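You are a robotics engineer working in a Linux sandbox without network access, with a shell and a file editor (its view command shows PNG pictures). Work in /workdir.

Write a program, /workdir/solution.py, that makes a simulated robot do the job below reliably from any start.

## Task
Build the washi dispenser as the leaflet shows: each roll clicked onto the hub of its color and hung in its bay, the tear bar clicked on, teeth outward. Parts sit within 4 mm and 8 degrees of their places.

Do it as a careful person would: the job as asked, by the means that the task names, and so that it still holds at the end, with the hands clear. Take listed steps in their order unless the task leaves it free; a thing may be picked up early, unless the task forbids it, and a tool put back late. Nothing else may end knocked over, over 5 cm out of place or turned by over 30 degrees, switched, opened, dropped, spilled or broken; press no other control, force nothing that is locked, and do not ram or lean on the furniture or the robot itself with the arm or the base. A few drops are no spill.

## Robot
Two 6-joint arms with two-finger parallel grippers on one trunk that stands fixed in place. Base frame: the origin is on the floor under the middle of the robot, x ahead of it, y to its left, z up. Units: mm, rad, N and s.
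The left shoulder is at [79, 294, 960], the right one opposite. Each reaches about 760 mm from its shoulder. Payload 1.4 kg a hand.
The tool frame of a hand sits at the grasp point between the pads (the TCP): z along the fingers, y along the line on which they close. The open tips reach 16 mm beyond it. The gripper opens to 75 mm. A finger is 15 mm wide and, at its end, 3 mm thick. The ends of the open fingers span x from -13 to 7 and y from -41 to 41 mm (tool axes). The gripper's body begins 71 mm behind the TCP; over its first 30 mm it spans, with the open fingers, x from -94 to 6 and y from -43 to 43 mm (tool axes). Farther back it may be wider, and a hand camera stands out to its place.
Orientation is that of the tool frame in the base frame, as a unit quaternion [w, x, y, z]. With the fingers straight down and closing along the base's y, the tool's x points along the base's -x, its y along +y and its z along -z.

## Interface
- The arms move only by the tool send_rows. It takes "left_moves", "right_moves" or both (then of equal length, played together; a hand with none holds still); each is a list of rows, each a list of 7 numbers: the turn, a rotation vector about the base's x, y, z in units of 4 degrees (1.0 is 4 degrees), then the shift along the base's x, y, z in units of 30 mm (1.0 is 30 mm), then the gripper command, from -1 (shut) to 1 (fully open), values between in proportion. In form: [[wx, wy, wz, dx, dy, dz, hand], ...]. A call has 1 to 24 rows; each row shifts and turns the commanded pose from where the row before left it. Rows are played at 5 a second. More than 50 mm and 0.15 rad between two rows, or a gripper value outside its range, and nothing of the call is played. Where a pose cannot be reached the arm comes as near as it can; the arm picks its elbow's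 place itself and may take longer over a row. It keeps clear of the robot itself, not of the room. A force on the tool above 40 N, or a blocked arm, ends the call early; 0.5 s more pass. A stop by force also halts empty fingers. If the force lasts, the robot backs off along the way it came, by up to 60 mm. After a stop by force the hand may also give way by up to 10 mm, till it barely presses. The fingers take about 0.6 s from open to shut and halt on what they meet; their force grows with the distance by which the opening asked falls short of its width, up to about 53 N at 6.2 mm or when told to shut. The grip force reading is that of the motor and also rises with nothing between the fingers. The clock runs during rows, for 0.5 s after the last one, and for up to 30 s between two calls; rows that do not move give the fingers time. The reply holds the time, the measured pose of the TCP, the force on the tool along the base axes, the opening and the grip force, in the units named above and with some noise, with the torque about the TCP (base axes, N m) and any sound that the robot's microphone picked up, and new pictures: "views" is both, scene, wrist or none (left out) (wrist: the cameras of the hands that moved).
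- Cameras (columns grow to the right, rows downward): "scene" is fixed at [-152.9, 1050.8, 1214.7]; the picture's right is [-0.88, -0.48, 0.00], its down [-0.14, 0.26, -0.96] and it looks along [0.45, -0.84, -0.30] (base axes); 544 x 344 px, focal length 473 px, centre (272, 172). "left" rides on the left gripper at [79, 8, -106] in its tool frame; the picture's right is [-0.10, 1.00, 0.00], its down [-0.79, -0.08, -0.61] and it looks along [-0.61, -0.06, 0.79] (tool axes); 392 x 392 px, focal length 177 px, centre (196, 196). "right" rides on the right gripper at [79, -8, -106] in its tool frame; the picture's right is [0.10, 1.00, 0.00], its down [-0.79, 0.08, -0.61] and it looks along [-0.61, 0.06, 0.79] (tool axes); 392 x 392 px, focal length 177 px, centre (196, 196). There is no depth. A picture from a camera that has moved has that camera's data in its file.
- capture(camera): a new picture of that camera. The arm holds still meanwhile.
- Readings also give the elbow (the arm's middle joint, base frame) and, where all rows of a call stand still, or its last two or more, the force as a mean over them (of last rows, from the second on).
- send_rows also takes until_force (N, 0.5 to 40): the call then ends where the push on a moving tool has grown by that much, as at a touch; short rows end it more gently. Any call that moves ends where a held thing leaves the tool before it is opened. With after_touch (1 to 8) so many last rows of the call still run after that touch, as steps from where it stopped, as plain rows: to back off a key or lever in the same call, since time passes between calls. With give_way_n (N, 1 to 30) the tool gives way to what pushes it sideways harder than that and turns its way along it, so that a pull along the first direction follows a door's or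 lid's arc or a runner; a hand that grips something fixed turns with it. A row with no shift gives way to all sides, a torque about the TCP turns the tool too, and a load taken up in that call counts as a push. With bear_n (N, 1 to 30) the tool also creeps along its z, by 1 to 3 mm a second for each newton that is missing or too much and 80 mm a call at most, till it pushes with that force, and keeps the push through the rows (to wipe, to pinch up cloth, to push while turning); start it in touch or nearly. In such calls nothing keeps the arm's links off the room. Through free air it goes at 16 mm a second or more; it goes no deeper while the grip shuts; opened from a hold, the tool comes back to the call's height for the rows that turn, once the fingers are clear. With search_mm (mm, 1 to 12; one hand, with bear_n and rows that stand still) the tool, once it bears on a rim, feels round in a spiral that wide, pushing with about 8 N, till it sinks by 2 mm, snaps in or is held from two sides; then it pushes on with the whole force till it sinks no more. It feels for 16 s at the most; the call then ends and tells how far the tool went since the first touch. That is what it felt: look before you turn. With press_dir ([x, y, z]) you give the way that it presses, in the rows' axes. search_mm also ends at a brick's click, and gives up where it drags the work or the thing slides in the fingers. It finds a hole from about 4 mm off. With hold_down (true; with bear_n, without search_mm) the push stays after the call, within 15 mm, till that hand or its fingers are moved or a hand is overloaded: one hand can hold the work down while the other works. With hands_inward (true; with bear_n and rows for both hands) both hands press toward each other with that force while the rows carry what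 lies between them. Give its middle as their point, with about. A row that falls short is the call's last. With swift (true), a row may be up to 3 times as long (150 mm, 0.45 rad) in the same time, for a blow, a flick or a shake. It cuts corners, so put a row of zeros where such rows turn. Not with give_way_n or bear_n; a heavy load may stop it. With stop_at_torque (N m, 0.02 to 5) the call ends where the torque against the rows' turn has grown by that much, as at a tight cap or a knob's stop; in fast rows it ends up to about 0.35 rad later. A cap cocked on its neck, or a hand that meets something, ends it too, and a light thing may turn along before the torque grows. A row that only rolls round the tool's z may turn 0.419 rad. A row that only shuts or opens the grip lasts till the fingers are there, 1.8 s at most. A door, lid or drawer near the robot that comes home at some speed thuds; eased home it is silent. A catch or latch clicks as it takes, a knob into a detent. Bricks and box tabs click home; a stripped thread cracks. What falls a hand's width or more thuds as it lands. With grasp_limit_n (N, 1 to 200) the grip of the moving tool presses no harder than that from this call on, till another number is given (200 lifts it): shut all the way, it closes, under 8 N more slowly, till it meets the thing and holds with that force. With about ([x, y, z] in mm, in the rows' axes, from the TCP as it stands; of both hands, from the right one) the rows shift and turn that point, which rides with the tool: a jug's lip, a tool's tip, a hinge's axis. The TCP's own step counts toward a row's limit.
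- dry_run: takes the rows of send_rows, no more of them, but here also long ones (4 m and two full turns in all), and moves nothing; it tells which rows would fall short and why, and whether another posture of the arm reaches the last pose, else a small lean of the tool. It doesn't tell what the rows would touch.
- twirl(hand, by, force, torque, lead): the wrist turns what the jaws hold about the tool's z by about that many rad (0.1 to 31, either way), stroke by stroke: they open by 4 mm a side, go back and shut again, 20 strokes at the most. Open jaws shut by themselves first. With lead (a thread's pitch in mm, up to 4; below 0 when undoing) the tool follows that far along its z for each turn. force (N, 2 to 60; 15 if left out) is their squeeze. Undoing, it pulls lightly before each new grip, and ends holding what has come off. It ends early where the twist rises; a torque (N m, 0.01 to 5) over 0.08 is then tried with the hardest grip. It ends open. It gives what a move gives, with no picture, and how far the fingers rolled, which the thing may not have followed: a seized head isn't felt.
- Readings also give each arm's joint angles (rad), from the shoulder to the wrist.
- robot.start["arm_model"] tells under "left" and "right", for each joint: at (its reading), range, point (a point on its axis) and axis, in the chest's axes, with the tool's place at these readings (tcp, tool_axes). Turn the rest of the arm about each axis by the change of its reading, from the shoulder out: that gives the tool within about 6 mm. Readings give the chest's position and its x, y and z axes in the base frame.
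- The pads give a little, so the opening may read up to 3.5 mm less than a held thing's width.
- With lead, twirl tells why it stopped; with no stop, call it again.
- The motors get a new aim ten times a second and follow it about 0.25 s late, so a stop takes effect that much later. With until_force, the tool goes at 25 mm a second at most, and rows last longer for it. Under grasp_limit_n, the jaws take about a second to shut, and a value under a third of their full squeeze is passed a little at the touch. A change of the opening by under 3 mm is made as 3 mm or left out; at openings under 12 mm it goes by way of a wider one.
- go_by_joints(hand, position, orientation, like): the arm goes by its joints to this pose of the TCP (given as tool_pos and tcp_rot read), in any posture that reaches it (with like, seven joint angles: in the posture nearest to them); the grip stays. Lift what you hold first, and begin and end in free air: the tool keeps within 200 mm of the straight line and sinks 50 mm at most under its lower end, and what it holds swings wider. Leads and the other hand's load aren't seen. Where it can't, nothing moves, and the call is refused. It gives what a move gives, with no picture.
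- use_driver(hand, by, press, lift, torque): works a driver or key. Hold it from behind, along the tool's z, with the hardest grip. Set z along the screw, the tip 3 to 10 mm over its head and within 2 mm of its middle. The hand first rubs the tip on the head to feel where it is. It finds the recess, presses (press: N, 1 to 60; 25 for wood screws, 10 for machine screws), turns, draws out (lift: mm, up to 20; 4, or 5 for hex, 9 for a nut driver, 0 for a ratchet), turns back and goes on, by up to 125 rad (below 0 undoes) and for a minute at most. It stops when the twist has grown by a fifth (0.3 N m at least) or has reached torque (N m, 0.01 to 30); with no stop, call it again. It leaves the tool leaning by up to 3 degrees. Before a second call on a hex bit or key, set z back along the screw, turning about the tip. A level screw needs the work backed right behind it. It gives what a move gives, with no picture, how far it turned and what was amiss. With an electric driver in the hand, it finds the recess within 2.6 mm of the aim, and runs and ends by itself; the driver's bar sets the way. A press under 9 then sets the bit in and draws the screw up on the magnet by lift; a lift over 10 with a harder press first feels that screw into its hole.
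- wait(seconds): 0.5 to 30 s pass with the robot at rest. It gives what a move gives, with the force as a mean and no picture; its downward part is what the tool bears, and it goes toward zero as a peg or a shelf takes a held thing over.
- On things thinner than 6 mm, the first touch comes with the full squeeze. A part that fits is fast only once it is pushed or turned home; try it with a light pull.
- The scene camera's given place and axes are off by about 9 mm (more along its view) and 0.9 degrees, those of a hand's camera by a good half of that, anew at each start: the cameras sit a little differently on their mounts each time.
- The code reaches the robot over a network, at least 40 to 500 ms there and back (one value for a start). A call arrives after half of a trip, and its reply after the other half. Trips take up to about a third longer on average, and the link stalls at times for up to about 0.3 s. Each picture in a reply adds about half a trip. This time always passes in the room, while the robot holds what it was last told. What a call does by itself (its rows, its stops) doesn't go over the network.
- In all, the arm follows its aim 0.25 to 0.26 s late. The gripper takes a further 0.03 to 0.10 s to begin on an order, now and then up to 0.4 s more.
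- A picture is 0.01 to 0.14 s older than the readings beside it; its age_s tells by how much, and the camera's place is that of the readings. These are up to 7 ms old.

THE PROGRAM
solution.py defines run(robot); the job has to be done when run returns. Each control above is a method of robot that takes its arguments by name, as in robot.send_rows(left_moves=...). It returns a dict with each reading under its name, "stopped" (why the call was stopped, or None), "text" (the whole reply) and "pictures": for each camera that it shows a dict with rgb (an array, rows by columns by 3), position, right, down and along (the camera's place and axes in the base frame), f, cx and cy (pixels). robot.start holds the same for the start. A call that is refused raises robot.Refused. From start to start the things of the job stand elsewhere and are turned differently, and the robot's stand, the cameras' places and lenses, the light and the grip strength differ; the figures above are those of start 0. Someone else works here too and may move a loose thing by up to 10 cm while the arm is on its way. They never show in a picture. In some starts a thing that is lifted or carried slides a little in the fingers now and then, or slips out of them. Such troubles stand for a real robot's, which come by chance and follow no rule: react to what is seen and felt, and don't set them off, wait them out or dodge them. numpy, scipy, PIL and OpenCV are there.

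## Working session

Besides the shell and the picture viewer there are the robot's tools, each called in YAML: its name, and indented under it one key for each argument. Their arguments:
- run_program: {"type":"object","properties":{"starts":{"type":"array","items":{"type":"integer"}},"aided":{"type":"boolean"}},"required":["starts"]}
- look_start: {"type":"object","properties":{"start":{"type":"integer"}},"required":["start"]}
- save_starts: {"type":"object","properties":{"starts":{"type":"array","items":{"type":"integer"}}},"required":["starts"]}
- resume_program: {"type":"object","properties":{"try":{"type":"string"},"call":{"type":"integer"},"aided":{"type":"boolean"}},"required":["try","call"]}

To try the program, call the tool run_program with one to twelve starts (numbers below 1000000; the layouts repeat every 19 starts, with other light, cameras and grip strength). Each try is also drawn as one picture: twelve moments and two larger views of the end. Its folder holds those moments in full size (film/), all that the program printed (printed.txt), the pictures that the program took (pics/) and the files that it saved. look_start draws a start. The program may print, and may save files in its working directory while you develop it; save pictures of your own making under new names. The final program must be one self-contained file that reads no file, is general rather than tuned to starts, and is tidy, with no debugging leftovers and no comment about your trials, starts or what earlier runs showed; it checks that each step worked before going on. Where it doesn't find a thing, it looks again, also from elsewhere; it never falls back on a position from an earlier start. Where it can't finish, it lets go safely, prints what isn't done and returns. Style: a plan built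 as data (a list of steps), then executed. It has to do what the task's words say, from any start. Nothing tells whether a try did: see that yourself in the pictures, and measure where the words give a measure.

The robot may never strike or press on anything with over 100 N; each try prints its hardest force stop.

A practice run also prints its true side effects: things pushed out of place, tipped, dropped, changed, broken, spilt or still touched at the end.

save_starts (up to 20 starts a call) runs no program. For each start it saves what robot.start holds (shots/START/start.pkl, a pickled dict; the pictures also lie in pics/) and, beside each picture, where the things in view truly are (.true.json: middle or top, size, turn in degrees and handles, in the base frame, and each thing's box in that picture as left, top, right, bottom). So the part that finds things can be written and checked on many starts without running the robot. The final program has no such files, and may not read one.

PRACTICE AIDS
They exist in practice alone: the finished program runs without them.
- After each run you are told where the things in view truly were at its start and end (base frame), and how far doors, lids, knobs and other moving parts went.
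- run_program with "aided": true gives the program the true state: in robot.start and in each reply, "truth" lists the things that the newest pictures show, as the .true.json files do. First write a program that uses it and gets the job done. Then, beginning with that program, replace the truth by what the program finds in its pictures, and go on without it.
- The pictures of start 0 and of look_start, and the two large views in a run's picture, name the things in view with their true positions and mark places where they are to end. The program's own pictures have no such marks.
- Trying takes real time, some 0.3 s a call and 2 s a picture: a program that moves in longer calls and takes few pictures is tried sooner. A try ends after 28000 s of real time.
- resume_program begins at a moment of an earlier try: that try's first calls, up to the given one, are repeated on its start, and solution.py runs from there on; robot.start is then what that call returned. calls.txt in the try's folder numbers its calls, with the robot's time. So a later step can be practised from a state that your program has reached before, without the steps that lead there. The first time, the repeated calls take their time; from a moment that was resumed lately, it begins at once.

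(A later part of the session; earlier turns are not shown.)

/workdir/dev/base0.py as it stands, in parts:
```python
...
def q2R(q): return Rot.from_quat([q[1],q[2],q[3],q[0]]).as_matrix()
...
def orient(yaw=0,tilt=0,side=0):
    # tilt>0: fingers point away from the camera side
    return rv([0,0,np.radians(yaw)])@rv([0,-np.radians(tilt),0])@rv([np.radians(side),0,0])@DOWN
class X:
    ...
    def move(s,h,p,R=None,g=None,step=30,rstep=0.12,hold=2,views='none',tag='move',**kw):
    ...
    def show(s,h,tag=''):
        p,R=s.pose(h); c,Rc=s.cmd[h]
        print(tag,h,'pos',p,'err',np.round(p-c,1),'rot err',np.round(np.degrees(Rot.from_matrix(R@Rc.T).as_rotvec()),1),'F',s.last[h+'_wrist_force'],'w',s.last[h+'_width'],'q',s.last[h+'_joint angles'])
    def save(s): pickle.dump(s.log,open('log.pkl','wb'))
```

run_program:
  starts: [5]
  aided: true

```text
start 5: the program ran to its end; ended at 41 s after 16 calls; force stops 0; side effects: none; picture: runs/003_start5/film.png
truly, at the start (base frame, mm): dispenser stand middle [430.0, -15.0, 774.0], turned -87.0 degrees; pink hub middle [446.0, 143.0, 763.0], turned -10.0 degrees; yellow hub middle [372.0, 177.0, 763.0], turned 22.0 degrees; green hub middle [361.0, 337.0, 762.0], turned 164.0 degrees; purple hub middle [349.0, 238.0, 762.0], turned 119.0 degrees; pink washi roll middle [336.0, -21.0, 755.0], turned -93.0 degrees; yellow washi roll middle [341.0, -208.0, 755.0], turned -110.0 degrees; green washi roll middle [306.0, -114.0, 755.0], turned -55.0 degrees; purple washi roll middle [435.0, -263.0, 755.0], turned 114.0 degrees; tear bar middle [520.0, -94.0, 752.0], turned 86.0 degrees; blue work mat middle [412.0, 17.0, 744.0], turned -91.0 degrees; hub holder middle [454.0, 221.0, 752.0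], turned -91.0 degrees; washi dispenser leaflet middle [732.0, 85.0, 873.0], turned -86.0 degrees
truly, at the end (base frame, mm): dispenser stand middle [430.0, -15.0, 774.0], turned -87.0 degrees; pink hub middle [446.0, 143.0, 763.0], turned -10.0 degrees; yellow hub middle [372.0, 177.0, 763.0], turned 22.0 degrees; green hub middle [361.0, 337.0, 762.0], turned 164.0 degrees; purple hub middle [349.0, 238.0, 762.0], turned 119.0 degrees; pink washi roll middle [336.0, -21.0, 755.0], turned -93.0 degrees; green washi roll middle [306.0, -114.0, 755.0], turned -55.0 degrees; tear bar middle [520.0, -94.0, 752.0], turned 86.0 degrees; blue work mat middle [412.0, 17.0, 744.0], turned -91.0 degrees; hub holder middle [454.0, 221.0, 752.0], turned -91.0 degrees; washi dispenser leaflet middle [732.0, 85.0, 873.0], turned -86.0 degrees
right_wrist_force: [-0.8, 0.8, 0.0]
right_wrist_torque: [-0.01, -0.02, 0.0]
right_width: 74.9
right_grip_force: 0.0
right_joint angles: [0.475, 0.159, 0.0, 1.67, 1.312, 1.567, 0.473]
right_elbow: [114.9, -271.9, 1221.0]
left joints allow a turn about the tool's z of: [2.618, -1.571]
chest position: [0.0, 0.0, 959.9]
chest axes: [[1.0, 0.0, 0.0], [0.0, 1.0, 0.0], [0.0, 0.0, 1.0]]
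stand left pos [333.2  94.7 886.7] err [-70.7  83.6  52.6] rot err [-18.8 -10.9  20.9] F [2.2, -1.3, 0.0] w 74.9 q [0.571, 0.164, 0.0, 2.037, 0.578, 1.466, 0.173]
stand left pos [322.7  69.3 886.6] err [-70.4  84.3  52.5] rot err [ -6.1 -21.   20.7] F [-2.0, 2.6, 0.0] w 74.9 q [0.716, 0.155, 0.0, 2.04, 0.628, 1.785, 1.047]
stand left pos [358.8 105.5 887.9] err [-71.2  83.6  53.8] rot err [-21.2   5.5  20.9] F [-2.4, 1.3, -0.5] w 74.9 q [0.492, 0.347, 0.0, 1.778, 0.852, 1.225, -0.681]
stand left pos [358.7  79.5 909.7] err [-71.3  83.3  53.2] rot err [-21.5  -5.4  20.6] F [-3.3, 2.5, -0.9] w 74.9 q [0.728, 0.674, 0.0, 1.236, 1.346, 1.656, -0.468]
hubs left pos [317.7 263.7 865.1] err [-71.5  83.7  53.9] rot err [ -5.7 -21.   20.7] F [-1.1, -0.2, -0.1] w 74.9 q [0.066, -0.131, 0.0, 2.433, 0.463, 1.566, 0.433]
hubs left pos [261.9 260.7 855.1] err [-71.   83.7  53.1] rot err [-11.1 -21.2  18.7] F [1.4, -0.4, 1.3] w 74.9 q [0.131, -0.649, 0.0, 2.861, 0.29, 1.616, 0.48]
holder left pos [374.4 303.7 860.3] err [-71.   82.7  53.5] rot err [  5.3 -21.5  21.1] F [-2.7, -0.1, -0.1] w 74.9 q [-0.068, 0.538, 0.0, 1.658, 1.086, 1.546, 0.311]
 left pos [489.1 233.7 953.4] err [-70.9  83.7  53.4] rot err [ -5.6 -21.1  20.7] F [-3.1, 0.5, -0.7] w 74.9 q [0.113, 0.426, 0.0, 1.419, 0.918, 1.585, 0.476]
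 left pos [487.5  82.8 953.2] err [-72.5  82.8  53.2] rot err [ -5.8 -21.   20.6] F [-7.2, 3.7, -2.5] w 74.9 q [0.45, 0.614, 0.0, 1.134, 1.038, 1.702, 0.792]
bar right pos [ 423.9 -116.4  875.5] err [-73.5 -22.4  54.9] rot err [-0.2 -7.8 -0.2] F [-8.0, -2.9, -0.2] w 74.9 q [0.393, 0.991, 0.0, 0.831, 1.517, 1.491, 0.389]
bar right pos [ 430.4 -178.7  848.2] err [-74.2 -22.   55. ] rot err [ 6.  -3.4  0. ] F [2.6, 1.5, -0.5] w 74.9 q [0.356, 0.581, 0.0, 1.588, 0.88, 1.494, -0.689]
roll right pos [ 246.4 -230.3  841.1] err [-73.  -22.3  53.8] rot err [ 0.5 -7.3  0.2] F [1.1, 0.8, -0.3] w 74.9 q [0.318, -0.079, 0.0, 2.468, 0.627, 1.604, 0.312]
stand right pos [356.3 -74.  888.7] err [-73.7 -22.1  54.6] rot err [ 7.2  0.1 -0.2] F [-2.2, -1.4, 0.2] w 74.9 q [0.698, 0.461, 0.0, 1.604, 0.997, 1.473, -0.866]
```

```bash
cd /workdir/runs/003_start5; ls -R | head -60; cat calls.txt; cut -c1-600 printed.txt | head -40
```

```text
.:
calls.txt
film
film.png
log.pkl
pics
printed.txt
solution.py

./film:
00_0s.png
01_6s.png
02_6s.png
03_12s.png
04_17s.png
05_17s.png
06_24s.png
07_24s.png
08_29s.png
09_37s.png
10_37s.png
11_41s.png

./pics:
000_left.json
000_left.png
000_right.json
000_right.png
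000_scene.json
000_scene.png
001_left.json
001_left.png
002_left.json
002_left.png
003_left.json
003_left.png
005_left.json
005_left.png
006_left.json
006_left.png
008_left.json
008_left.png
009_left.json
009_left.png
011_left.json
011_left.png
013_left.json
013_left.png
015_left.json
015_left.png
018_right.json
018_right.png
019_right.json
019_right.png
020_right.json
020_right.png
022_right.json
022_right.png
1 1.3 s send_rows
2 3.4 s send_rows
3 5.8 s send_rows
4 9.7 s send_rows
5 11.8 s send_rows
6 15.7 s send_rows
7 17.3 s send_rows
8 19.8 s send_rows
9 22.1 s send_rows
10 23.7 s send_rows
11 25.9 s send_rows
12 29.4 s send_rows
13 31.3 s send_rows
14 34.4 s send_rows
15 37.2 s send_rows
16 41.1 s send_rows
/workdir/runs/003_start5 ['.link', 'solution.py', 'printed.txt', 'pics']
[{'name': 'dispenser stand', 'centre': [430.0, -15.0, 774.0], 'size': [142.0, 100.0, 52.0], 'yaw': -87.0, 'tilt': 0, 'foot_top_z': [748.0, 800.0]}, {'name': 'pink hub', 'centre': [446.0, 143.0, 763.0], 'size': [37.0, 37.0, 29.0], 'yaw': -10.0, 'tilt': 19, 'foot_top_z': [742.0, 783.0]}, {'name': 'yellow hub', 'centre': [372.0, 177.0, 763.0], 'size': [37.0, 37.0, 29.0], 'yaw': 22.0, 'tilt': 18, 'foot_top_z': [742.0, 783.0]}, {'name': 'green hub', 'centre': [361.0, 337.0, 762.0], 'size': [37.0, 37.0, 29.0], 'yaw': 164.0, 'tilt': 0, 'foot_top_z': [748.0, 777.0]}, {'name': 'purple hub', 'centre': [
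stand top left pos [343.3  78.2 953.7] err [-70.   83.6  52.8] rot err [ -5.7 -21.3  21. ] F [-6.1, 4.6, -1.7] w 74.9 q [0.593, 0.651, 0.0, 1.1, 1.532, 1.534, 0.449]
time_s: 1.3
left_tool_pos: [343.3, 78.2, 953.7]
left_tcp_rot: [-0.07, 0.072, 0.995, 0.019]
left_wrist_force: [-6.1, 4.6, -1.7]
left_wrist_torque: [-0.01, -0.04, 0.03]
left_width: 74.9
left_grip_force: 0.2
left_joint angles: [0.593, 0.651, 0.0, 1.1, 1.532, 1.534, 0.449]
left_elbow: [209.1, 199.0, 1170.0]
left hand out of reach, approached as far as the arm can: row 3 (row 3: joint 4 at its end (1 is at the shoulder); short by 25.0 mm and 0.105 rad)
right_tool_pos: [294.8, -155.9, 975.6]
right_tcp_rot: [-0.001, -0.001, 1.0, 0.002]
right_wrist_force: [-0.8, 0.8, 0.0]
right_wrist_torque: [-0.01, -0.02, 0.0]
right_width: 74.9
right_grip_force: 0.0
right_joint angles: [0.475, 0.159, 0.0, 1.67, 1.312, 1.567, 0.473]
right_elbow: [114.9, -271.9, 1221.0]
left joints allow a turn about the tool's z of: [2.618, -1.571]
chest position: [0.0, 0.0, 959.9]
chest axes: [[1.0, 0.0, 0.0], [0.0, 1.0, 0.0], [0.0, 0.0, 1.0]]
stand left pos [333.2  94.7 886.7] err [-70.7  83.6  52.6] rot err [-18.8 -10.9  20.9] F [2.2, -1.3, 0.0] w 74.9 q [0.571, 0.164, 0.0, 2.037, 0.578, 1.466, 0.173]
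stand left pos [322.7  69.3 886.6] err [-70.4  84.3  52.5] rot err [ -6.1 -21.   20.7] F [-2.0, 2.6, 0.0] w 74.9 q [0.716, 0.155, 0.0, 2.04, 0.628, 1.785, 1.047]
stand left pos [358.8 105.5 887.9] err [-71.2  83.6  53.8] rot err [-21.2   5.5  20.9] F [-2.4, 1.3, -0.5] w 74.9 q [0.492, 0.347, 0.0, 1.778, 0.852, 1.225, -0.681]
stand left pos [358.7  79.5 909.7] err [-71.3  83.3  53.2] rot err [-21.5  -5.4  20.6] F [-3.3, 2.5, -0.9] w 74.9 q [0.728, 0.674, 0.0, 1.236, 1.346, 1.656, -0.468]
hubs left pos [317.7 263.7 865.1] err [-71.5  83.7  53.9] rot err [ -5.7 -21.   20.7] F [-1.1, -0.2, -0.1] w 74.9 q [0.066, -0.131, 0.0, 2.433, 0.463, 1.566, 0.433]
hubs left pos [261.9 260.7 855.1] err [-71.   83.7  53.1] rot err [-11.1 -21.2  18.7] F [1.4, -0.4, 1.3] w 74.9 q [0.131, -0.649, 0.0, 2.861, 0.29, 1.616, 0.48]
holder left pos [374.4 303.7 860.3] err [-71.   82.7  53.5] rot err [  5.3 -21.5  21.1] F [-2.7, -0.1, -0.1] w 74.9 q [-0.068, 0.538, 0.0, 1.658, 1.086, 1.546, 0.311]
 left pos [489.1 233.7 953.4] err [-70.9  83.7  53.4] rot err [ -5.6 -21.1  20.7] F [-3.1, 0.5, -0.7] w 74.9 q [0.113, 0.426, 0.0, 1.419, 0.918, 1.585, 0.476]
 left pos [487.5  82.8 953.2] err [-72.5  82.8  53.2] rot err [ -5.8 -21.   20.6] F [-7.2, 3.7, -2.5] w 74.9 q [0.45, 0.614, 0.0, 1.134, 1.038, 1.702, 0.792]
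bar right pos [ 423.9 -116.4  875.5] err [-73.5 -22.4  54.9] rot err [-0.2 -7.8 -0.2] F [-8.0, -2.9, -0.2] w 74.9 q [0.393, 0.991, 0.0, 0.831, 1.517, 1.491, 0.389]
bar right pos [ 430.4 -178.7  848.2] err [-74.2 -22.   55. ] rot err [ 6.  -3.4  0. ] F [2.6, 1.5, -0.5] w 74.9 q [0.356, 0.581, 0.0, 1.588, 0.88, 1.494, -0.689]
roll right pos [ 246.4 -230.3  841.1] err [-73.  -22.3  53.8] rot err [ 0.5 -7.3  0.2] F [1.1, 0.8, -0.3] w 74.9 q [0.318, -0.079, 0.0, 2.468, 0.627, 1.604, 0.312]
stand right pos [356.3 -74.  888.7] err [-73.7 -22.1  54.6] rot err [ 7.2  0.1 -0.2] F [-2.2, -1.4, 0.2] w 74.9 q [0.698, 0.461, 0.0, 1.604, 0.997, 1.473, -0.866]
```

```bash
cd /workdir; cat > dev/mont.py <<'EOF'
import sys,cv2,numpy as np,glob
def mont(ims,out,cols=4,scale=1,labels=None):
    L=[]
    for i,im in enumerate(ims):
        im=cv2.resize(im,None,fx=scale,fy=scale,interpolation=cv2.INTER_CUBIC) if scale!=1 else im.copy()
        if labels: cv2.putText(im,str(labels[i]),(4,16),0,0.5,(0,255,255),1)
        L.append(im)
    h=max(i.shape[0] for i in L); w=max(i.shape[1] for i in L)
    L=[np.pad(i,((0,h-i.shape[0]),(0,w-i.shape[1]),(0,0))) for i in L]
    while len(L)%cols: L.append(np.zeros_like(L[0]))
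    cv2.imwrite(out,np.vstack([np.hstack(L[i:i+cols]) for i in range(0,len(L),cols)]))
if __name__=='__main__':
    out,cols,scale=sys.argv[1],int(sys.argv[2]),float(sys.argv[3]); fs=sys.argv[4:]
    mont([cv2.imread(f) for f in fs],out,cols,scale,[f.split('/')[-1] for f in fs])
EOF
python3 dev/mont.py tmp/a.png 4 1 runs/003_start5/pics/0{01,02,03,05,06,08,09,11,13,15,18,19,20,22}*.png
```

```text
(no output)
```

View /workdir/tmp/a.png

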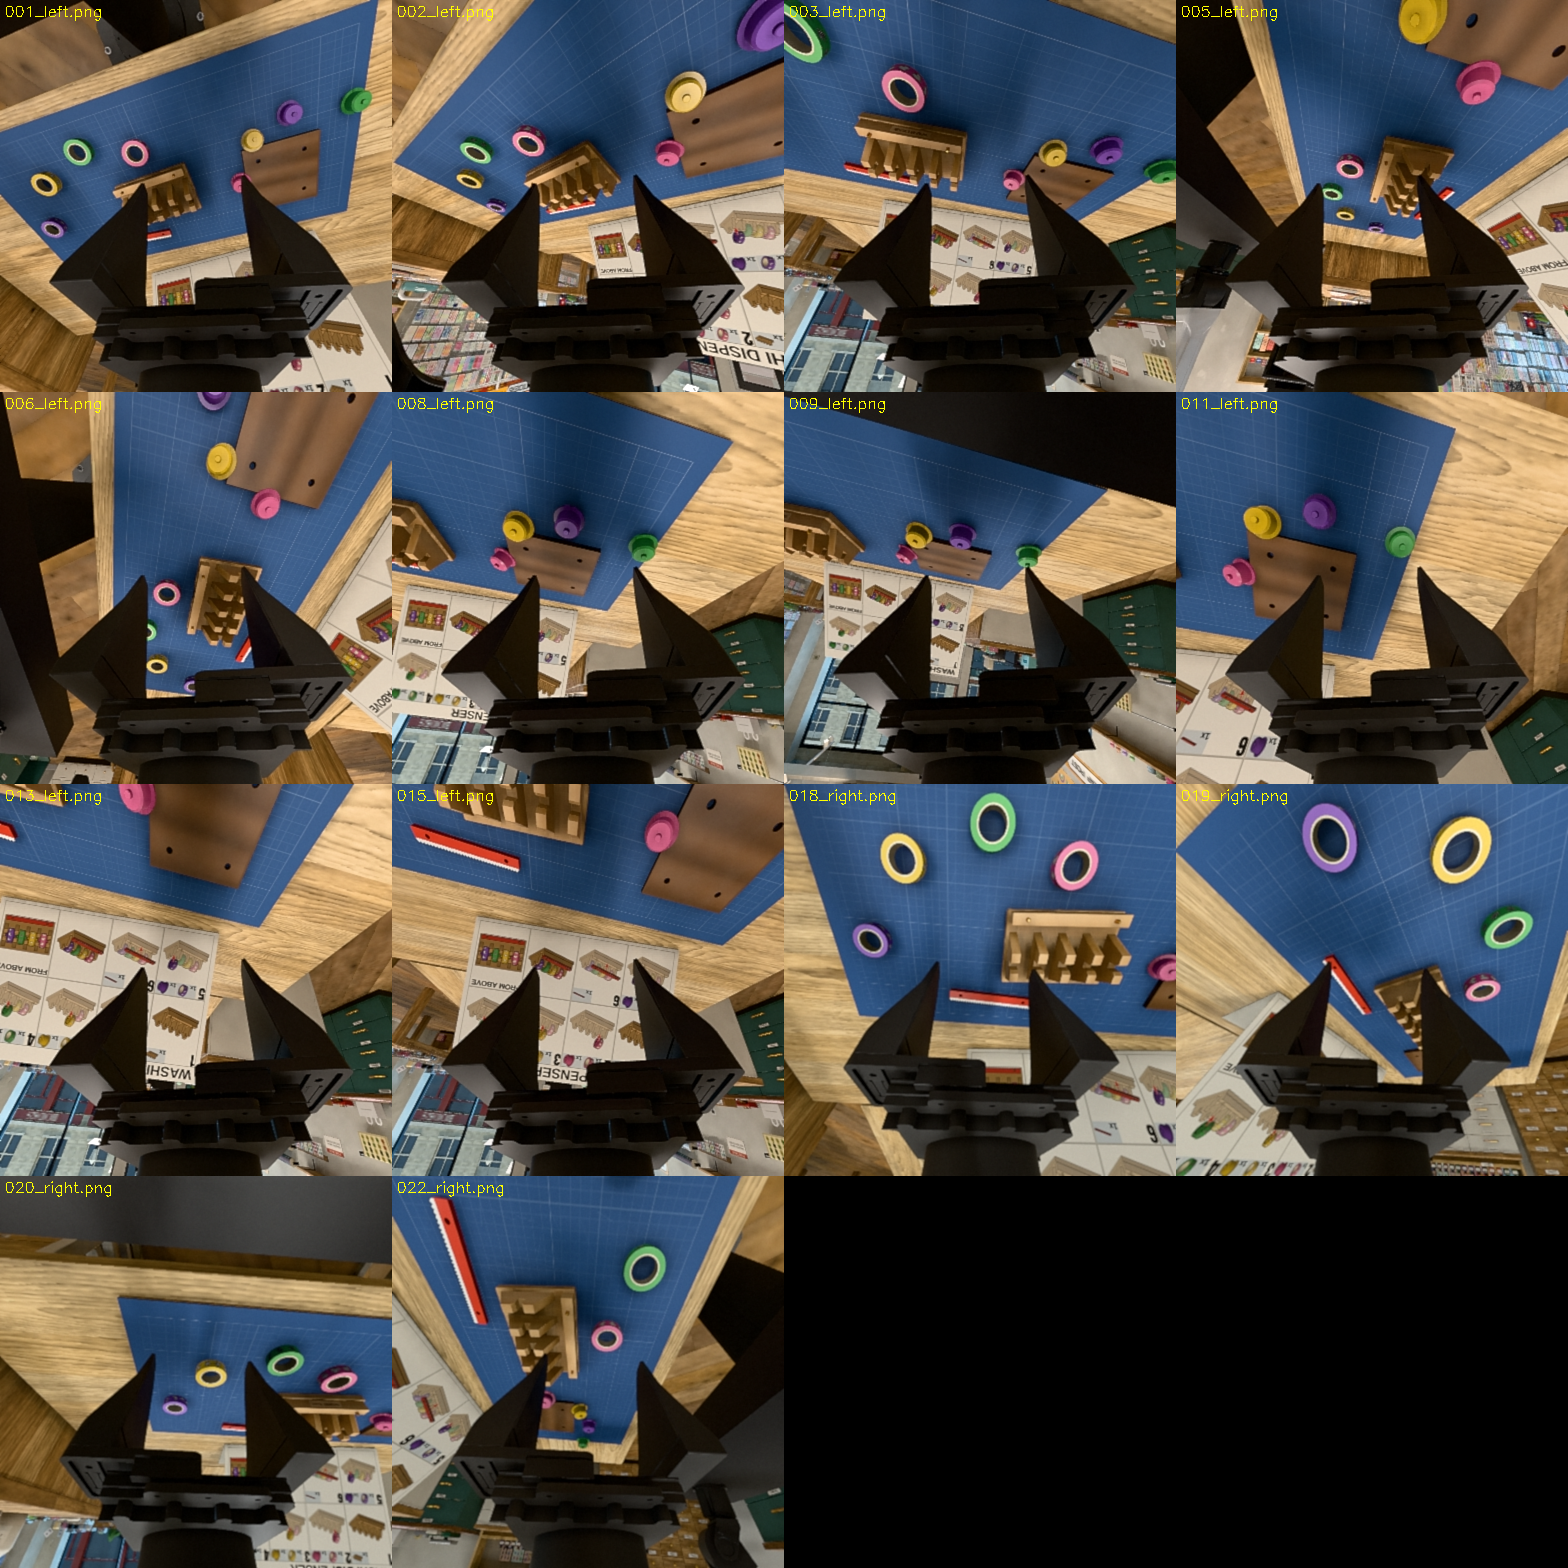

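```bash
cd /workdir; cat > dev/kin.py <<'EOF'
class Kin:
    J=[0,1,3,4,5,6]
    def __init__(s,start,h):
        m=start['arm_model'][h]
        C=np.array(start['chest axes'],float).T; c=np.array(start['chest position'],float)
        s.at=np.array(m['at'])[s.J]; s.lim=np.array(m['range'])[s.J]
        s.pt=np.array(m['point'])[s.J]@C.T+c
        s.ax=np.array(m['axis'])[s.J]@C.T; s.ax/=np.linalg.norm(s.ax,axis=1)[:,None]
        s.p=C@np.array(m['tcp'])+c
        s.R=Rot.from_matrix(C@np.array(m['tool_axes']).T).as_matrix()
    def fk(s,q,jac=False):
        R=np.eye(3); t=np.zeros(3); P=[];A=[]
        for i in range(6):
            P.append(R@s.pt[i]+t); A.append(R@s.ax[i])
            Ri=cv2.Rodrigues(s.ax[i]*(q[i]-s.at[i]))[0]
            t=R@(s.pt[i]-Ri@s.pt[i])+t; R=R@Ri
        p=R@s.p+t; R=R@s.R
        if not jac: return p,R
        P=np.array(P);A=np.array(A)
        return p,R,np.vstack([np.cross(A,p-P).T,A.T]),P
    def ik(s,p,R,q=None):
        q=np.array(s.at if q is None else q,float)
        W=np.array([1,1,1,150,150,150.])
        for it in range(60):
            p1,R1,J,_=s.fk(q,True)
            e=np.r_[p-p1,cv2.Rodrigues(R@R1.T)[0].ravel()]*W
            if np.linalg.norm(e)<0.05: break
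            J=J*W[:,None]
            dq=np.linalg.solve(J.T@J+4*np.eye(6),J.T@e)
            q=q+dq*min(1,0.4/np.abs(dq).max())
        margin=np.minimum(q-s.lim[:,0],s.lim[:,1]-q).min()
        return q,(margin if np.linalg.norm(e)<0.5 else -9)
EOF
sed -i '1s/.*/import numpy as np, pickle, os, time, cv2/' dev/base0.py
cat > tmp/t.py <<'EOF'
exec(open('dev/base0.py').read()); exec(open('dev/kin.py').read())
np.set_printoptions(precision=2,suppress=True,linewidth=200)
log=pickle.load(open('runs/003_start5/log.pkl','rb'))
st=log[0][1]
print([k for k in log[1][1]])
for h in ['left','right']:
    K=Kin(st,h)
    for tag,r in log:
        q=np.array(r[h+'_joint angles'])[K.J]
        p,R=K.fk(q)
        print(h,p-r[h+'_tool_pos'],np.degrees(Rot.from_matrix(R@q2R(r[h+'_tcp_rot']).T).as_rotvec()))
K=Kin(st,'left')
print(K.pt,K.ax,K.p)
for z in [765,800,900]:
  for tilt in [-45,-30,-15,0,15,30,45]:
    print(z,tilt,[ '%5.2f'%K.ik(np.array([x,300,z]),orient(0,tilt))[1] for x in range(200,800,50)])
EOF
python3 tmp/t.py
```

```text
['stopped', 'text', 'time_s', 'left_tool_pos', 'left_tcp_rot', 'left_wrist_force', 'left_wrist_torque', 'left_width', 'left_grip_force', 'left_joint angles', 'left_elbow', 'left hand out of reach, approached as far as the arm can', 'right_tool_pos', 'right_tcp_rot', 'right_wrist_force', 'right_wrist_torque', 'right_width', 'right_grip_force', 'right_joint angles', 'right_elbow', "left joints allow a turn about the tool's z of", 'chest position', 'chest axes', 'truth', 'pictures']
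left [-0.04  0.07  0.05] [ 0.07 -0.01  0.04]
left [ 0.22  0.21 -0.17] [0.04 0.04 0.16]
left [-0.13  0.11 -0.65] [ 0.06 -0.02 -0.06]
left [ 0.47 -0.8   0.51] [-0.16 -0.13 -0.1 ]
left [-0.   -0.23  0.19] [-0.06 -0.07 -0.03]
left [-0.24 -0.29 -0.42] [ 0.05 -0.02 -0.08]
left [-0.23 -0.16 -0.41] [ 0.05  0.03 -0.03]
left [ 0.03 -0.31  0.02] [-0.02  0.1  -0.06]
left [ 0.26 -0.08 -0.1 ] [-0.09 -0.    0.08]
left [-0.09 -0.3  -0.38] [-0.04  0.04 -0.11]
left [ 0.05 -0.5   0.39] [ 0.01 -0.02 -0.06]
left [ 0.3   0.09 -0.12] [-0.04 -0.01  0.04]
left [ 0.05 -0.66  0.16] [-0.16  0.01 -0.06]
left [ 0.05 -0.66  0.16] [-0.16  0.01 -0.06]
left [ 0.05 -0.56  0.16] [-0.16  0.01 -0.06]
left [ 0.05 -0.56  0.16] [-0.16  0.01 -0.06]
left [ 0.15 -0.56  0.16] [-0.05  0.03 -0.04]
right [ 0.18 -0.    0.19] [-0.02 -0.05 -0.02]
right [ 0.18 -0.1   0.19] [-0.02 -0.05 -0.02]
right [ 0.18 -0.1   0.19] [-0.02 -0.05 -0.02]
right [ 0.18 -0.1   0.19] [-0.02 -0.05 -0.02]
right [ 0.18 -0.1   0.19] [-0.02 -0.05 -0.02]
right [ 0.18 -0.1   0.19] [-0.02 -0.05 -0.02]
right [ 0.18 -0.1   0.19] [-0.02 -0.05 -0.02]
right [0.14 0.13 0.19] [-0.02 -0.05  0.03]
right [ 0.18 -0.1   0.19] [-0.02 -0.05 -0.02]
right [ 0.18 -0.1   0.19] [-0.02 -0.05 -0.02]
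right [ 0.18 -0.1   0.19] [-0.02 -0.05 -0.02]
right [ 0.18 -0.1   0.19] [-0.02 -0.05 -0.02]
right [ 0.18 -0.1   0.19] [-0.02 -0.05 -0.02]
right [-0.05 -0.56  0.47] [ 0.02  0.01 -0.02]
right [ 0.05  0.09 -0.07] [0.01 0.01 0.04]
right [ 0.06 -0.01  0.15] [-0.04 -0.09 -0.03]
right [ 0.05  0.05 -0.02] [ 0.    0.05 -0.02]
[[  60.12  299.98  919.  ]
 [  77.02  289.27  959.9 ]
 [ 145.    246.44 1211.4 ]
 [ 358.34  111.96 1215.8 ]
 [ 391.94   90.84 1141.9 ]
 [ 358.54  111.76 1106.5 ]] [[ 0.    0.   -1.  ]
 [ 0.53  0.85  0.  ]
 [ 0.53  0.85  0.  ]
 [ 0.53  0.85  0.  ]
 [ 0.85 -0.53  0.  ]
 [-0.    0.01  1.  ]] [314.64 111.17 975.5 ]
765 -45 [' 0.51', ' 0.35', ' 0.17', '-0.05', '-9.00', '-9.00', '-9.00', '-9.00', '-9.00', '-9.00', '-9.00', '-9.00']
765 -30 [' 0.75', ' 0.62', ' 0.48', ' 0.31', ' 0.10', '-9.00', '-9.00', '-9.00', '-9.00', '-9.00', '-9.00', '-9.00']
765 -15 [' 0.58', ' 0.80', ' 0.78', ' 0.65', ' 0.50', ' 0.30', '-9.00', '-9.00', '-9.00', '-9.00', '-9.00', '-9.00']
765 0 [' 0.34', ' 0.55', ' 0.76', ' 0.99', ' 0.88', ' 0.75', ' 0.56', ' 0.16', '-9.00', '-9.00', '-9.00', '-9.00']
765 15 [' 0.10', ' 0.29', ' 0.49', ' 0.70', ' 0.93', ' 1.17', ' 1.04', ' 0.87', ' 0.61', '-9.00', '-9.00', '-9.00']
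765 30 ['-0.13', ' 0.04', ' 0.23', ' 0.43', ' 0.64', ' 0.86', ' 1.11', ' 1.28', ' 1.11', ' 0.86', '-9.00', '-9.00']
765 45 ['-0.39', '-0.21', '-0.01', ' 0.18', ' 0.39', ' 0.60', ' 0.82', ' 1.06', ' 1.22', ' 1.07', ' 0.86', '-9.00']
800 -45 [' 0.41', ' 0.27', ' 0.10', '-0.10', '-9.00', '-9.00', '-9.00', '-9.00', '-9.00', '-9.00', '-9.00', '-9.00']
800 -30 [' 0.62', ' 0.51', ' 0.38', ' 0.23', ' 0.02', '-9.00', '-9.00', '-9.00', '-9.00', '-9.00', '-9.00', '-9.00']
800 -15 [' 0.61', ' 0.76', ' 0.66', ' 0.55', ' 0.41', ' 0.21', '-9.00', '-9.00', '-9.00', '-9.00', '-9.00', '-9.00']
800 0 [' 0.39', ' 0.59', ' 0.80', ' 0.88', ' 0.77', ' 0.65', ' 0.47', '-9.00', '-9.00', '-9.00', '-9.00', '-9.00']
800 15 [' 0.18', ' 0.35', ' 0.54', ' 0.74', ' 0.97', ' 1.06', ' 0.94', ' 0.78', ' 0.49', '-9.00', '-9.00', '-9.00']
800 30 ['-0.02', ' 0.11', ' 0.28', ' 0.47', ' 0.67', ' 0.89', ' 1.14', ' 1.27', ' 1.12', ' 0.81', '-9.00', '-9.00']
800 45 ['-0.16', '-0.13', ' 0.02', ' 0.21', ' 0.41', ' 0.62', ' 0.84', ' 1.08', ' 1.31', ' 1.14', ' 0.93', '-9.00']
900 -45 [' 0.08', '-0.02', '-0.16', '-0.35', '-9.00', '-9.00', '-9.00', '-9.00', '-9.00', '-9.00', '-9.00', '-9.00']
900 -30 [' 0.22', ' 0.16', ' 0.07', '-0.07', '-0.28', '-9.00', '-9.00', '-9.00', '-9.00', '-9.00', '-9.00', '-9.00']
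900 -15 [' 0.36', ' 0.35', ' 0.30', ' 0.22', ' 0.09', '-0.13', '-9.00', '-9.00', '-9.00', '-9.00', '-9.00', '-9.00']
900 0 [' 0.49', ' 0.54', ' 0.54', ' 0.50', ' 0.43', ' 0.31', ' 0.11', '-9.00', '-9.00', '-9.00', '-9.00', '-9.00']
900 15 [' 0.51', ' 0.63', ' 0.78', ' 0.79', ' 0.76', ' 0.70', ' 0.60', ' 0.43', '-9.00', '-9.00', '-9.00', '-9.00']
900 30 [' 0.36', ' 0.43', ' 0.55', ' 0.70', ' 0.88', ' 1.08', ' 1.03', ' 0.94', ' 0.80', ' 0.22', '-9.00', '-9.00']
900 45 [' 0.19', ' 0.24', ' 0.31', ' 0.44', ' 0.59', ' 0.78', ' 0.98', ' 1.21', ' 1.32', ' 1.18', ' 0.69', '-9.00']
```

```bash
cd /workdir; cat > dev/e2.py <<'EOF'
def plan_look(K,target,yaw,tilt,dist,up=20):
    R=orient(yaw,tilt)
    a=np.radians(37.6-up)
    along=R@np.array([-np.sin(a),0,np.cos(a)]); cam=np.array(target)-along*dist
    p=cam-R@np.array([79,0,-106.])
    return p,R,K.ik(p,R)[1]
L=np.array([732,85,873.])
def leaf(u,v): # u to the reader's right, v up the sheet
    y=np.radians(4); f=np.array([np.cos(y),np.sin(y),0]); r=np.array([np.sin(y),-np.cos(y),0])
    return L-f*96+np.array([0,0,-133])+r*u+v*(f*0.57+np.array([0,0,0.82]))
SHOTS=[('left',leaf(-150,190),-5,30,150,20),('left',leaf(-50,190),-5,30,150,20),('left',leaf(50,190),-10,30,150,20),
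('left',leaf(-150,70),-5,30,150,20),('left',leaf(-50,70),-5,30,150,20),('left',leaf(50,70),-10,35,150,20),('left',leaf(150,70),-15,40,150,20),
('left',[430,-15,775],0,0,175,20),('left',[430,-15,775],0,25,175,20),('left',[420,20,775],-90,25,170,10),('left',[420,20,775],-90,0,175,20),('left',[420,-15,775],-45,20,175,20),
('left',[349,238,765],0,30,165,0),('left',[349,238,765],0,0,140,25),('left',[372,177,765],-30,10,150,20),('left',[454,221,757],0,0,150,20),
('left',None,0,0,0,0),
('right',[520,-94,757],0,0,150,20),('right',[520,-94,757],0,30,160,5),('right',[520,-130,757],80,25,160,5),('right',[435,-263,763],0,0,135,20),('right',[435,-263,763],0,30,160,5),('right',[420,-50,775],90,25,170,10),('right',[420,-50,775],130,10,170,10),('right',[390,-50,775],0,30,170,10)]
def run(robot):
    x=X(robot); K={h:Kin(robot.start,h) for h in ('left','right')}
    try:
        x.move('right',[300,-330,930],orient(0,0))
        for h,t,yaw,tilt,d,up in SHOTS:
            if t is None: x.move(h,[330,300,930],orient(0,0)); continue
            p,R,m=plan_look(K[h],t,yaw,tilt,d,up)
            if m<0.05: print('skip',h,t,m); continue
            c=x.cmd[h][0]
            if c[2]<850: x.move(h,[c[0],c[1],850],hold=0)
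            if p[2]<850: x.move(h,[p[0],p[1],850],R,hold=0)
            x.move(h,p,R,views='wrist',tag='look',hold=4); x.show(h)
    finally:
        x.save()
EOF
cat > tmp/t.py <<'EOF'
exec(open('dev/base0.py').read()); exec(open('dev/kin.py').read()); exec(open('dev/e2.py').read())
np.set_printoptions(precision=2,suppress=True,linewidth=200)
st=pickle.load(open('shots/5/start.pkl','rb'))
K={h:Kin(st,h) for h in ('left','right')}
y=np.radians(4); f=np.array([np.cos(y),np.sin(y),0]); n=-f*0.82+np.array([0,0,.57])
for h,t,yaw,tilt,d,up in SHOTS:
    if t is None: continue
    p,R,m=plan_look(K[h],t,yaw,tilt,d,up)
    pts=[p+R@np.array(v) for v in [(0,41,16),(0,-41,16),(-94,43,-71),(-94,-43,-71)]]
    print(h,np.array(t),p,round(m,2),'minz',min(q[2] for q in pts).round(),'leaf',min((q-leaf(0,0))@n for q in pts).round())
c=st['pictures']['scene']
for u,v in[(210,0),(-210,0),(210,320)]:
    d=leaf(u,v)-c['position']; print(c['f']*(d@c['right'])/(d@c['along'])+c['cx'],c['f']*(d@c['down'])/(d@c['along'])+c['cy'])
EOF
python3 tmp/t.py
```

```text
left [733.81 235.49 895.8 ] [744.41 234.56 944.65] -9 minz 931.0 leaf -0.0
left [740.78 135.74 895.8 ] [751.39 134.81 944.65] -9 minz 931.0 leaf -0.0
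left [747.76  35.98 895.8 ] [758.24  34.13 944.65] -9 minz 931.0 leaf -3.0
left [665.57 230.72 797.4 ] [676.18 229.79 846.25] -9 minz 832.0 leaf -0.0
left [672.55 130.96 797.4 ] [683.16 130.04 846.25] -9 minz 832.0 leaf -0.0
left [679.52  31.21 797.4 ] [685.78  30.11 846.99] -9 minz 834.0 leaf 0.0
left [686.5  -68.55 797.4 ] [688.44 -69.07 847.35] -9 minz 835.0 leaf 1.0
left [430 -15 775] [456.09 -15.   835.81] -9 minz 820.0 leaf 168.0
left [430 -15 775] [427.94 -15.   841.14] 0.84 minz 827.0 leaf 217.0
left [420  20 775] [420.    38.65 815.57] 0.91 minz 801.0 leaf 181.0
left [420  20 775] [420.    -6.09 835.81] 0.26 minz 820.0 leaf 194.0
left [420 -15 775] [422.63 -17.63 841.06] 0.84 minz 826.0 leaf 201.0
left [349 238 765] [317.87 238.   775.58] 0.35 minz 762.0 leaf 255.0
left [349 238 765] [397.46 238.   795.63] 0.78 minz 780.0 leaf 179.0
left [372 177 765] [395.13 163.64 807.26] 0.95 minz 792.0 leaf 201.0
left [454 221 757] [487.64 221.   793.98] 0.51 minz 778.0 leaf 105.0
right [520 -94 757] [553.64 -94.   793.98] -9 minz 778.0 leaf 69.0
right [520 -94 757] [499.37 -94.   778.33] 1.27 minz 764.0 leaf 127.0
right [ 520 -130  757] [ 516.75 -148.41  780.05] 0.83 minz 766.0 leaf 91.0
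right [ 435 -263  763] [ 473.18 -263.    785.68] 0.61 minz 770.0 leaf 140.0
right [ 435 -263  763] [ 414.37 -263.    784.33] 0.73 minz 770.0 leaf 209.0
right [420 -50 775] [420.   -68.65 815.57] 0.92 minz 801.0 leaf 186.0
right [420 -50 775] [424.83 -55.76 819.02] 0.41 minz 803.0 leaf 191.0
right [390 -50 775] [367.88 -50.   813.79] 1.04 minz 800.0 leaf 252.0
185.79950604057996 150.7206586704119
100.49694919588504 268.30822772845096
93.53860916959403 35.9098428749773
```

```bash
cd /workdir; python3 - <<'EOF'
s=open('dev/e2.py').read()
a=s.index("SHOTS=["); b=s.index("('left',[430,-15,775],0,0,175,20)")
s=s[:a]+"""SHOTS=[('left',leaf(-150,200),-5,60,180,15),('left',leaf(-50,200),-10,60,180,15),('left',leaf(50,200),-20,65,190,15),
('left',leaf(-150,70),-5,50,180,15),('left',leaf(-50,70),-10,50,180,15),('left',leaf(50,70),-20,50,190,15),('left',leaf(150,70),-25,55,200,15),
('left',[430,-15,775],0,25,175,20),"""+s[b+len("('left',[430,-15,775],0,0,175,20),('left',[430,-15,775],0,25,175,20),"):]
s=s.replace("('right',[520,-94,757],0,0,150,20)","('right',[520,-94,757],15,15,150,20)").replace("('left',[349,238,765],0,30,165,0)","('left',[349,238,765],0,30,185,0)")
open('dev/e2.py','w').write(s)
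EOF
python3 tmp/t.py; cat dev/base0.py dev/kin.py dev/e2.py > solution.py
```

```text
left [739.49 235.89 904.  ] [692.47 240.   942.6 ] 1.22 minz 935.0 leaf 39.0
left [746.47 136.13 904.  ] [699.98 144.33 942.6 ] 1.02 minz 935.0 leaf 36.0
left [753.44  36.38 904.  ] [696.71  57.03 938.76] 0.98 minz 932.0 leaf 37.0
left [665.57 230.72 797.4 ] [625.94 234.19 843.61] 1.33 minz 833.0 leaf 38.0
left [672.55 130.96 797.4 ] [633.37 137.87 843.61] 1.24 minz 833.0 leaf 34.0
left [679.52  31.21 797.4 ] [633.17  48.08 846.6 ] 1.13 minz 836.0 leaf 36.0
left [686.5  -68.55 797.4 ] [629.23 -41.84 844.26] 0.99 minz 835.0 leaf 41.0
left [430 -15 775] [427.94 -15.   841.14] 0.84 minz 827.0 leaf 217.0
left [420  20 775] [420.    38.65 815.57] 0.91 minz 801.0 leaf 181.0
left [420  20 775] [420.    -6.09 835.81] 0.26 minz 820.0 leaf 194.0
left [420 -15 775] [422.63 -17.63 841.06] 0.84 minz 826.0 leaf 201.0
left [349 238 765] [299.37 238.   783.2 ] 0.29 minz 769.0 leaf 274.0
left [349 238 765] [397.46 238.   795.63] 0.78 minz 780.0 leaf 179.0
left [372 177 765] [395.13 163.64 807.26] 0.95 minz 792.0 leaf 201.0
left [454 221 757] [487.64 221.   793.98] 0.51 minz 778.0 leaf 105.0
right [520 -94 757] [542.15 -88.07 801.43] 0.59 minz 786.0 leaf 103.0
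right [520 -94 757] [499.37 -94.   778.33] 1.27 minz 764.0 leaf 127.0
right [ 520 -130  757] [ 516.75 -148.41  780.05] 0.83 minz 766.0 leaf 91.0
right [ 435 -263  763] [ 473.18 -263.    785.68] 0.61 minz 770.0 leaf 140.0
right [ 435 -263  763] [ 414.37 -263.    784.33] 0.73 minz 770.0 leaf 209.0
right [420 -50 775] [420.   -68.65 815.57] 0.92 minz 801.0 leaf 186.0
right [420 -50 775] [424.83 -55.76 819.02] 0.41 minz 803.0 leaf 191.0
right [390 -50 775] [367.88 -50.   813.79] 1.04 minz 800.0 leaf 252.0
185.79950604057996 150.7206586704119
100.49694919588504 268.30822772845096
93.53860916959403 35.9098428749773
```

run_program:
  starts: [5]
  aided: true

```text
start 5: the program ran to its end; ended at 113 s after 63 calls; force stops 0; side effects: none; picture: runs/004_start5/film.png
truly, at the start (base frame, mm): dispenser stand middle [430.0, -15.0, 774.0], turned -87.0 degrees; pink hub middle [446.0, 143.0, 763.0], turned -10.0 degrees; yellow hub middle [372.0, 177.0, 763.0], turned 22.0 degrees; green hub middle [361.0, 337.0, 762.0], turned 164.0 degrees; purple hub middle [349.0, 238.0, 762.0], turned 119.0 degrees; pink washi roll middle [336.0, -21.0, 755.0], turned -93.0 degrees; yellow washi roll middle [341.0, -208.0, 755.0], turned -110.0 degrees; green washi roll middle [306.0, -114.0, 755.0], turned -55.0 degrees; purple washi roll middle [435.0, -263.0, 755.0], turned 114.0 degrees; tear bar middle [520.0, -94.0, 752.0], turned 86.0 degrees; blue work mat middle [412.0, 17.0, 744.0], turned -91.0 degrees; hub holder middle [454.0, 221.0, 752.0], turned -91.0 degrees; washi dispenser leaflet middle [732.0, 85.0, 873.0], turned -86.0 degrees
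truly, at the end (base frame, mm): dispenser stand middle [445.0, -66.0, 774.0], turned -88.0 degrees; pink hub middle [446.0, 143.0, 763.0], turned -10.0 degrees; yellow hub middle [372.0, 177.0, 763.0], turned 22.0 degrees; green hub middle [361.0, 337.0, 762.0], turned 164.0 degrees; purple hub middle [349.0, 238.0, 762.0], turned 119.0 degrees; pink washi roll middle [336.0, -21.0, 755.0], turned -93.0 degrees; yellow washi roll middle [341.0, -208.0, 755.0], turned -110.0 degrees; green washi roll middle [306.0, -114.0, 755.0], turned -55.0 degrees; purple washi roll middle [435.0, -263.0, 755.0], turned 114.0 degrees; tear bar middle [520.0, -94.0, 752.0], turned 86.0 degrees; blue work mat middle [412.0, 17.0, 744.0], turned -91.0 degrees; hub holder middle [454.0, 221.0, 752.0], turned -91.0 degrees; washi dispenser leaflet middle [732.0, 85.0, 873.0], turned -86.0 degrees
.4] w 74.9 q [0.562, 1.065, 0.0, 1.023, 0.099, 1.676, 0.073]
 left pos [428.5 -14.2 841.6] err [0.6 0.8 0.5] rot err [ 0.  -0.1  0. ] F [-0.1, 0.4, 1.4] w 74.9 q [0.75, 0.733, 0.0, 1.382, 0.696, 1.866, 0.702]
 left pos [419.5  38.5 816.1] err [-0.5 -0.2  0.5] rot err [0.3 0.  0.4] F [-0.4, -0.1, 1.8] w 74.9 q [0.572, 0.663, 0.0, 1.602, 0.63, 1.213, -0.946]
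 left pos [418.5  -7.3 836. ] err [-1.5 -1.2  0.2] rot err [ 0.1  0.2 -0. ] F [1.7, -1.9, -0.3] w 74.9 q [0.775, 1.065, 0.0, 0.794, 1.288, 1.569, -0.798]
 left pos [421.1 -18.5 840. ] err [-1.5 -0.9 -1.1] rot err [ 0.2  0.3 -0.2] F [-1.5, 1.3, -0.4] w 74.9 q [0.721, 0.754, 0.0, 1.344, 0.702, 1.546, -0.065]
 left pos [299.2 237.4 811.1] err [-0.2 -0.6 27.9] rot err [ 0.2  0.1 -0.2] F [1.8, -0.5, 0.6] w 74.9 q [0.314, -0.103, 0.0, 2.712, 0.033, 1.726, 0.271]
 left pos [396.7 237.2 824.2] err [-0.8 -0.8 28.6] rot err [ 0.1 -0.2  0.1] F [0.3, -0.1, 1.5] w 74.9 q [0.164, 0.569, 0.0, 1.728, 0.841, 1.573, 0.166]
 left pos [394.7 162.8 835.6] err [-0.4 -0.8 28.3] rot err [ 0.2 -0.   0.1] F [-0.9, -0.2, 0.8] w 74.9 q [0.394, 0.468, 0.0, 1.819, 0.682, 1.552, -0.126]
 left pos [487.  220.2 822.2] err [-0.6 -0.8 28.2] rot err [ 0.   0.2 -0.1] F [-0.8, 0.2, 1.4] w 74.9 q [0.168, 0.935, 0.0, 1.094, 1.117, 1.571, 0.166]
 right pos [541.4 -87.4 800.4] err [-0.7  0.7 -1. ] rot err [ 0.1  0.1 -0. ] F [2.5, 1.4, -0.3] w 74.9 q [0.415, 1.114, 0.0, 0.827, 0.942, 1.609, 0.15]
 right pos [499.8 -92.7 778.6] err [0.4 1.3 0.3] rot err [0.2 0.1 0.1] F [-0.6, 0.1, 0.8] w 74.9 q [0.482, 0.764, 0.0, 1.635, 0.271, 1.801, 0.426]
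 right pos [ 525.5 -147.8  783.4] err [8.7 0.6 3.3] rot err [ 0.1 -2.1 -0.3] F [0.3, -0.7, 2.2] w 74.9 q [0.264, 0.88, 0.0, 1.356, 0.675, 1.187, -1.093]
 right pos [ 472.3 -261.5  785.6] err [-0.9  1.5 -0.1] rot err [ 0.1  0.3 -0.2] F [0.7, 0.6, 1.7] w 74.9 q [0.084, 0.899, 0.0, 1.312, 0.934, 1.569, 0.087]
 right pos [ 414.  -261.8  784.3] err [-0.4  1.2 -0. ] rot err [0.2 0.3 0.1] F [1.3, -0.4, 2.2] w 74.9 q [0.12, 0.356, 0.0, 2.323, -0.054, 1.627, 0.105]
 right pos [419.4 -67.6 816.7] err [-0.6  1.1  1.1] rot err [-0.  -0.3 -0.3] F [0.4, 0.3, 0.6] w 74.9 q [0.513, 0.613, 0.0, 1.684, 0.614, 1.197, -1.009]
 right pos [423.7 -53.9 819.4] err [-1.1  1.9  0.4] rot err [ 0.1 -0.  -0.3] F [-0.1, -1.3, -0.4] w 74.9 q [0.627, 0.757, 0.0, 1.403, 0.991, 1.396, -1.639]
 right pos [367.3 -48.2 814.8] err [-0.6  1.8  1. ] rot err [-0.   0.1  0.1] F [-0.3, -0.8, 1.4] w 74.9 q [0.764, 0.44, 0.0, 2.007, 0.302, 1.923, 0.691]
```

```bash
cd /workdir; python3 - <<'EOF'
import pickle
log=pickle.load(open('runs/004_start5/log.pkl','rb'))
base=set(log[0][1].keys())
for i,(t,r) in enumerate(log):
    ex={k:v for k,v in r.items() if k not in base and 'allow a turn' not in k}
    tr=[x['centre'] for x in r.get('truth',[]) if 'stand' in x['name']]
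    if ex or t=='look': print(i,t,r['time_s'],ex,tr)
EOF
ls runs/004_start5/pics/*.png | tr '\n' ' '; python3 - <<'EOF'
import sys; sys.path.insert(0,'/workdir/dev')
from mont import *
import pickle
log=pickle.load(open('/workdir/runs/004_start5/log.pkl','rb'))
ims=[list(r['pictures'].values())[0]['rgb'][:,:,::-1] for t,r in log if t=='look']
mont([i[::-1,::-1][130:] for i in ims[:7]],'/workdir/tmp/a.png',2,2)
mont([i[:260] for i in ims[7:]],'/workdir/tmp/b.png',4,1,list(range(7,30)))
EOF
```

```text
1 move 2.2 {'left_mean force': [-0.56, 0.45, -0.66], 'right_mean force': [-0.72, -0.43, 0.92]} [[430.0, -15.0, 774.0]]
2 look 6.4 {'left_mean force': [-0.9, 0.11, 0.22], 'right_mean force': [-0.63, 0.04, 0.36]} [[430.0, -15.0, 774.0]]
3 look 8.7 {'left_mean force': [-2.88, 0.68, 0.08], 'right_mean force': [-0.56, -0.45, 0.66]} [[430.0, -15.0, 774.0]]
4 look 10.8 {'left_mean force': [-6.14, 2.12, -0.19], 'right_mean force': [-0.34, 0.08, 0.29]} [[430.0, -15.0, 774.0]]
6 look 14.7 {'left_mean force': [0.07, 0.29, 1.59], 'right_mean force': [-0.46, 0.1, 0.34]} [[430.0, -15.0, 774.0]]
9 look 18.6 {'left_mean force': [-0.31, 0.03, 1.57], 'right_mean force': [-0.63, 0.15, 0.21]} [[430.0, -15.0, 774.0]]
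12 look 22.3 {'left_mean force': [-2.83, 1.07, 0.57], 'right_mean force': [-0.53, 0.0, 0.05]} [[430.0, -15.0, 774.0]]
15 look 26.2 {'left_mean force': [-1.0, 0.58, 1.24], 'right_mean force': [-0.34, 0.2, -0.06]} [[430.0, -15.0, 774.0]]
18 look 30.7 {'left_mean force': [0.22, -0.44, 1.15], 'right_mean force': [-0.52, -0.06, 0.28]} [[445.0, -66.0, 774.0]]
21 look 36.8 {'left_mean force': [-0.34, -0.05, 1.41], 'right_mean force': [-0.34, 0.36, 0.28]} [[445.0, -66.0, 774.0]]
24 look 41.0 {'left_mean force': [2.62, -2.24, 0.46], 'right_mean force': [-0.15, 0.02, 0.08]} [[445.0, -66.0, 774.0]]
27 look 45.7 {'left_mean force': [0.32, -0.24, 0.5], 'right_mean force': [-0.19, 0.11, 0.18]} [[445.0, -66.0, 774.0]]
30 look 50.2 {'left hand out of reach, approached as far as the arm can': "row 2 (row 2: the arm would meet the robot's body; short by 6.0 mm and 0.0 rad)"} [[445.0, -66.0, 774.0]]
33 look 54.9 {'left_mean force': [-0.01, -0.57, 0.98], 'right_mean force': [-0.24, -0.1, 0.15]} [[445.0, -66.0, 774.0]]
36 look 59.6 {'left_mean force': [-0.24, 0.16, 1.18], 'right_mean force': [-0.01, 0.07, 0.03]} [[445.0, -66.0, 774.0]]
39 look 64.0 {'left_mean force': [-0.67, 0.13, 0.67], 'right_mean force': [-0.35, 0.09, -0.1]} [[445.0, -66.0, 774.0]]
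40 move 66.7 {'left_mean force': [2.78, -0.26, 1.18], 'right_mean force': [0.18, 0.07, -0.08]} [[445.0, -66.0, 774.0]]
42 look 71.8 {'left_mean force': [1.98, -0.12, 0.15], 'right_mean force': [2.57, 0.95, 0.32]} [[445.0, -66.0, 774.0]]
45 look 76.5 {'left_mean force': [1.54, -0.35, -0.03], 'right_mean force': [-0.01, -0.43, 1.36]} [[445.0, -66.0, 774.0]]
48 look 82.9 {'left_mean force': [1.15, -0.3, 0.19], 'right_mean force': [0.23, -1.09, 2.29]} [[445.0, -66.0, 774.0]]
51 look 89.4 {'left_mean force': [0.75, -0.11, -0.23], 'right_mean force': [1.0, 0.4, 0.9]} [[445.0, -66.0, 774.0]]
54 look 94.3 {'left_mean force': [0.24, -0.32, -0.36], 'right_mean force': [0.0, -0.16, 1.74]} [[445.0, -66.0, 774.0]]
57 look 100.8 {'left_mean force': [0.52, 0.15, 0.1], 'right_mean force': [0.01, -0.07, 1.19]} [[445.0, -66.0, 774.0]]
60 look 105.7 {'left_mean force': [0.43, 0.0, -0.2], 'right_mean force': [-0.23, -0.36, 1.01]} [[445.0, -66.0, 774.0]]
63 look 113.2 {'left_mean force': [0.5, 0.1, 0.02], 'right_mean force': [0.11, -0.13, 1.21]} [[445.0, -66.0, 774.0]]
runs/004_start5/pics/000_left.png runs/004_start5/pics/000_right.png runs/004_start5/pics/000_scene.png runs/004_start5/pics/002_left.png runs/004_start5/pics/004_left.png runs/004_start5/pics/005_left.png runs/004_start5/pics/008_left.png runs/004_start5/pics/011_left.png runs/004_start5/pics/015_left.png runs/004_start5/pics/019_left.png runs/004_start5/pics/022_left.png runs/004_start5/pics/026_left.png runs/004_start5/pics/030_left.png runs/004_start5/pics/034_left.png runs/004_start5/pics/038_left.png runs/004_start5/pics/041_left.png runs/004_start5/pics/045_left.png runs/004_start5/pics/049_left.png runs/004_start5/pics/053_right.png runs/004_start5/pics/057_right.png runs/004_start5/pics/061_right.png runs/004_start5/pics/065_right.png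 runs/004_start5/pics/069_right.png runs/004_start5/pics/073_right.png runs/004_start5/pics/077_right.png runs/004_start5/pics/081_right.png 
```

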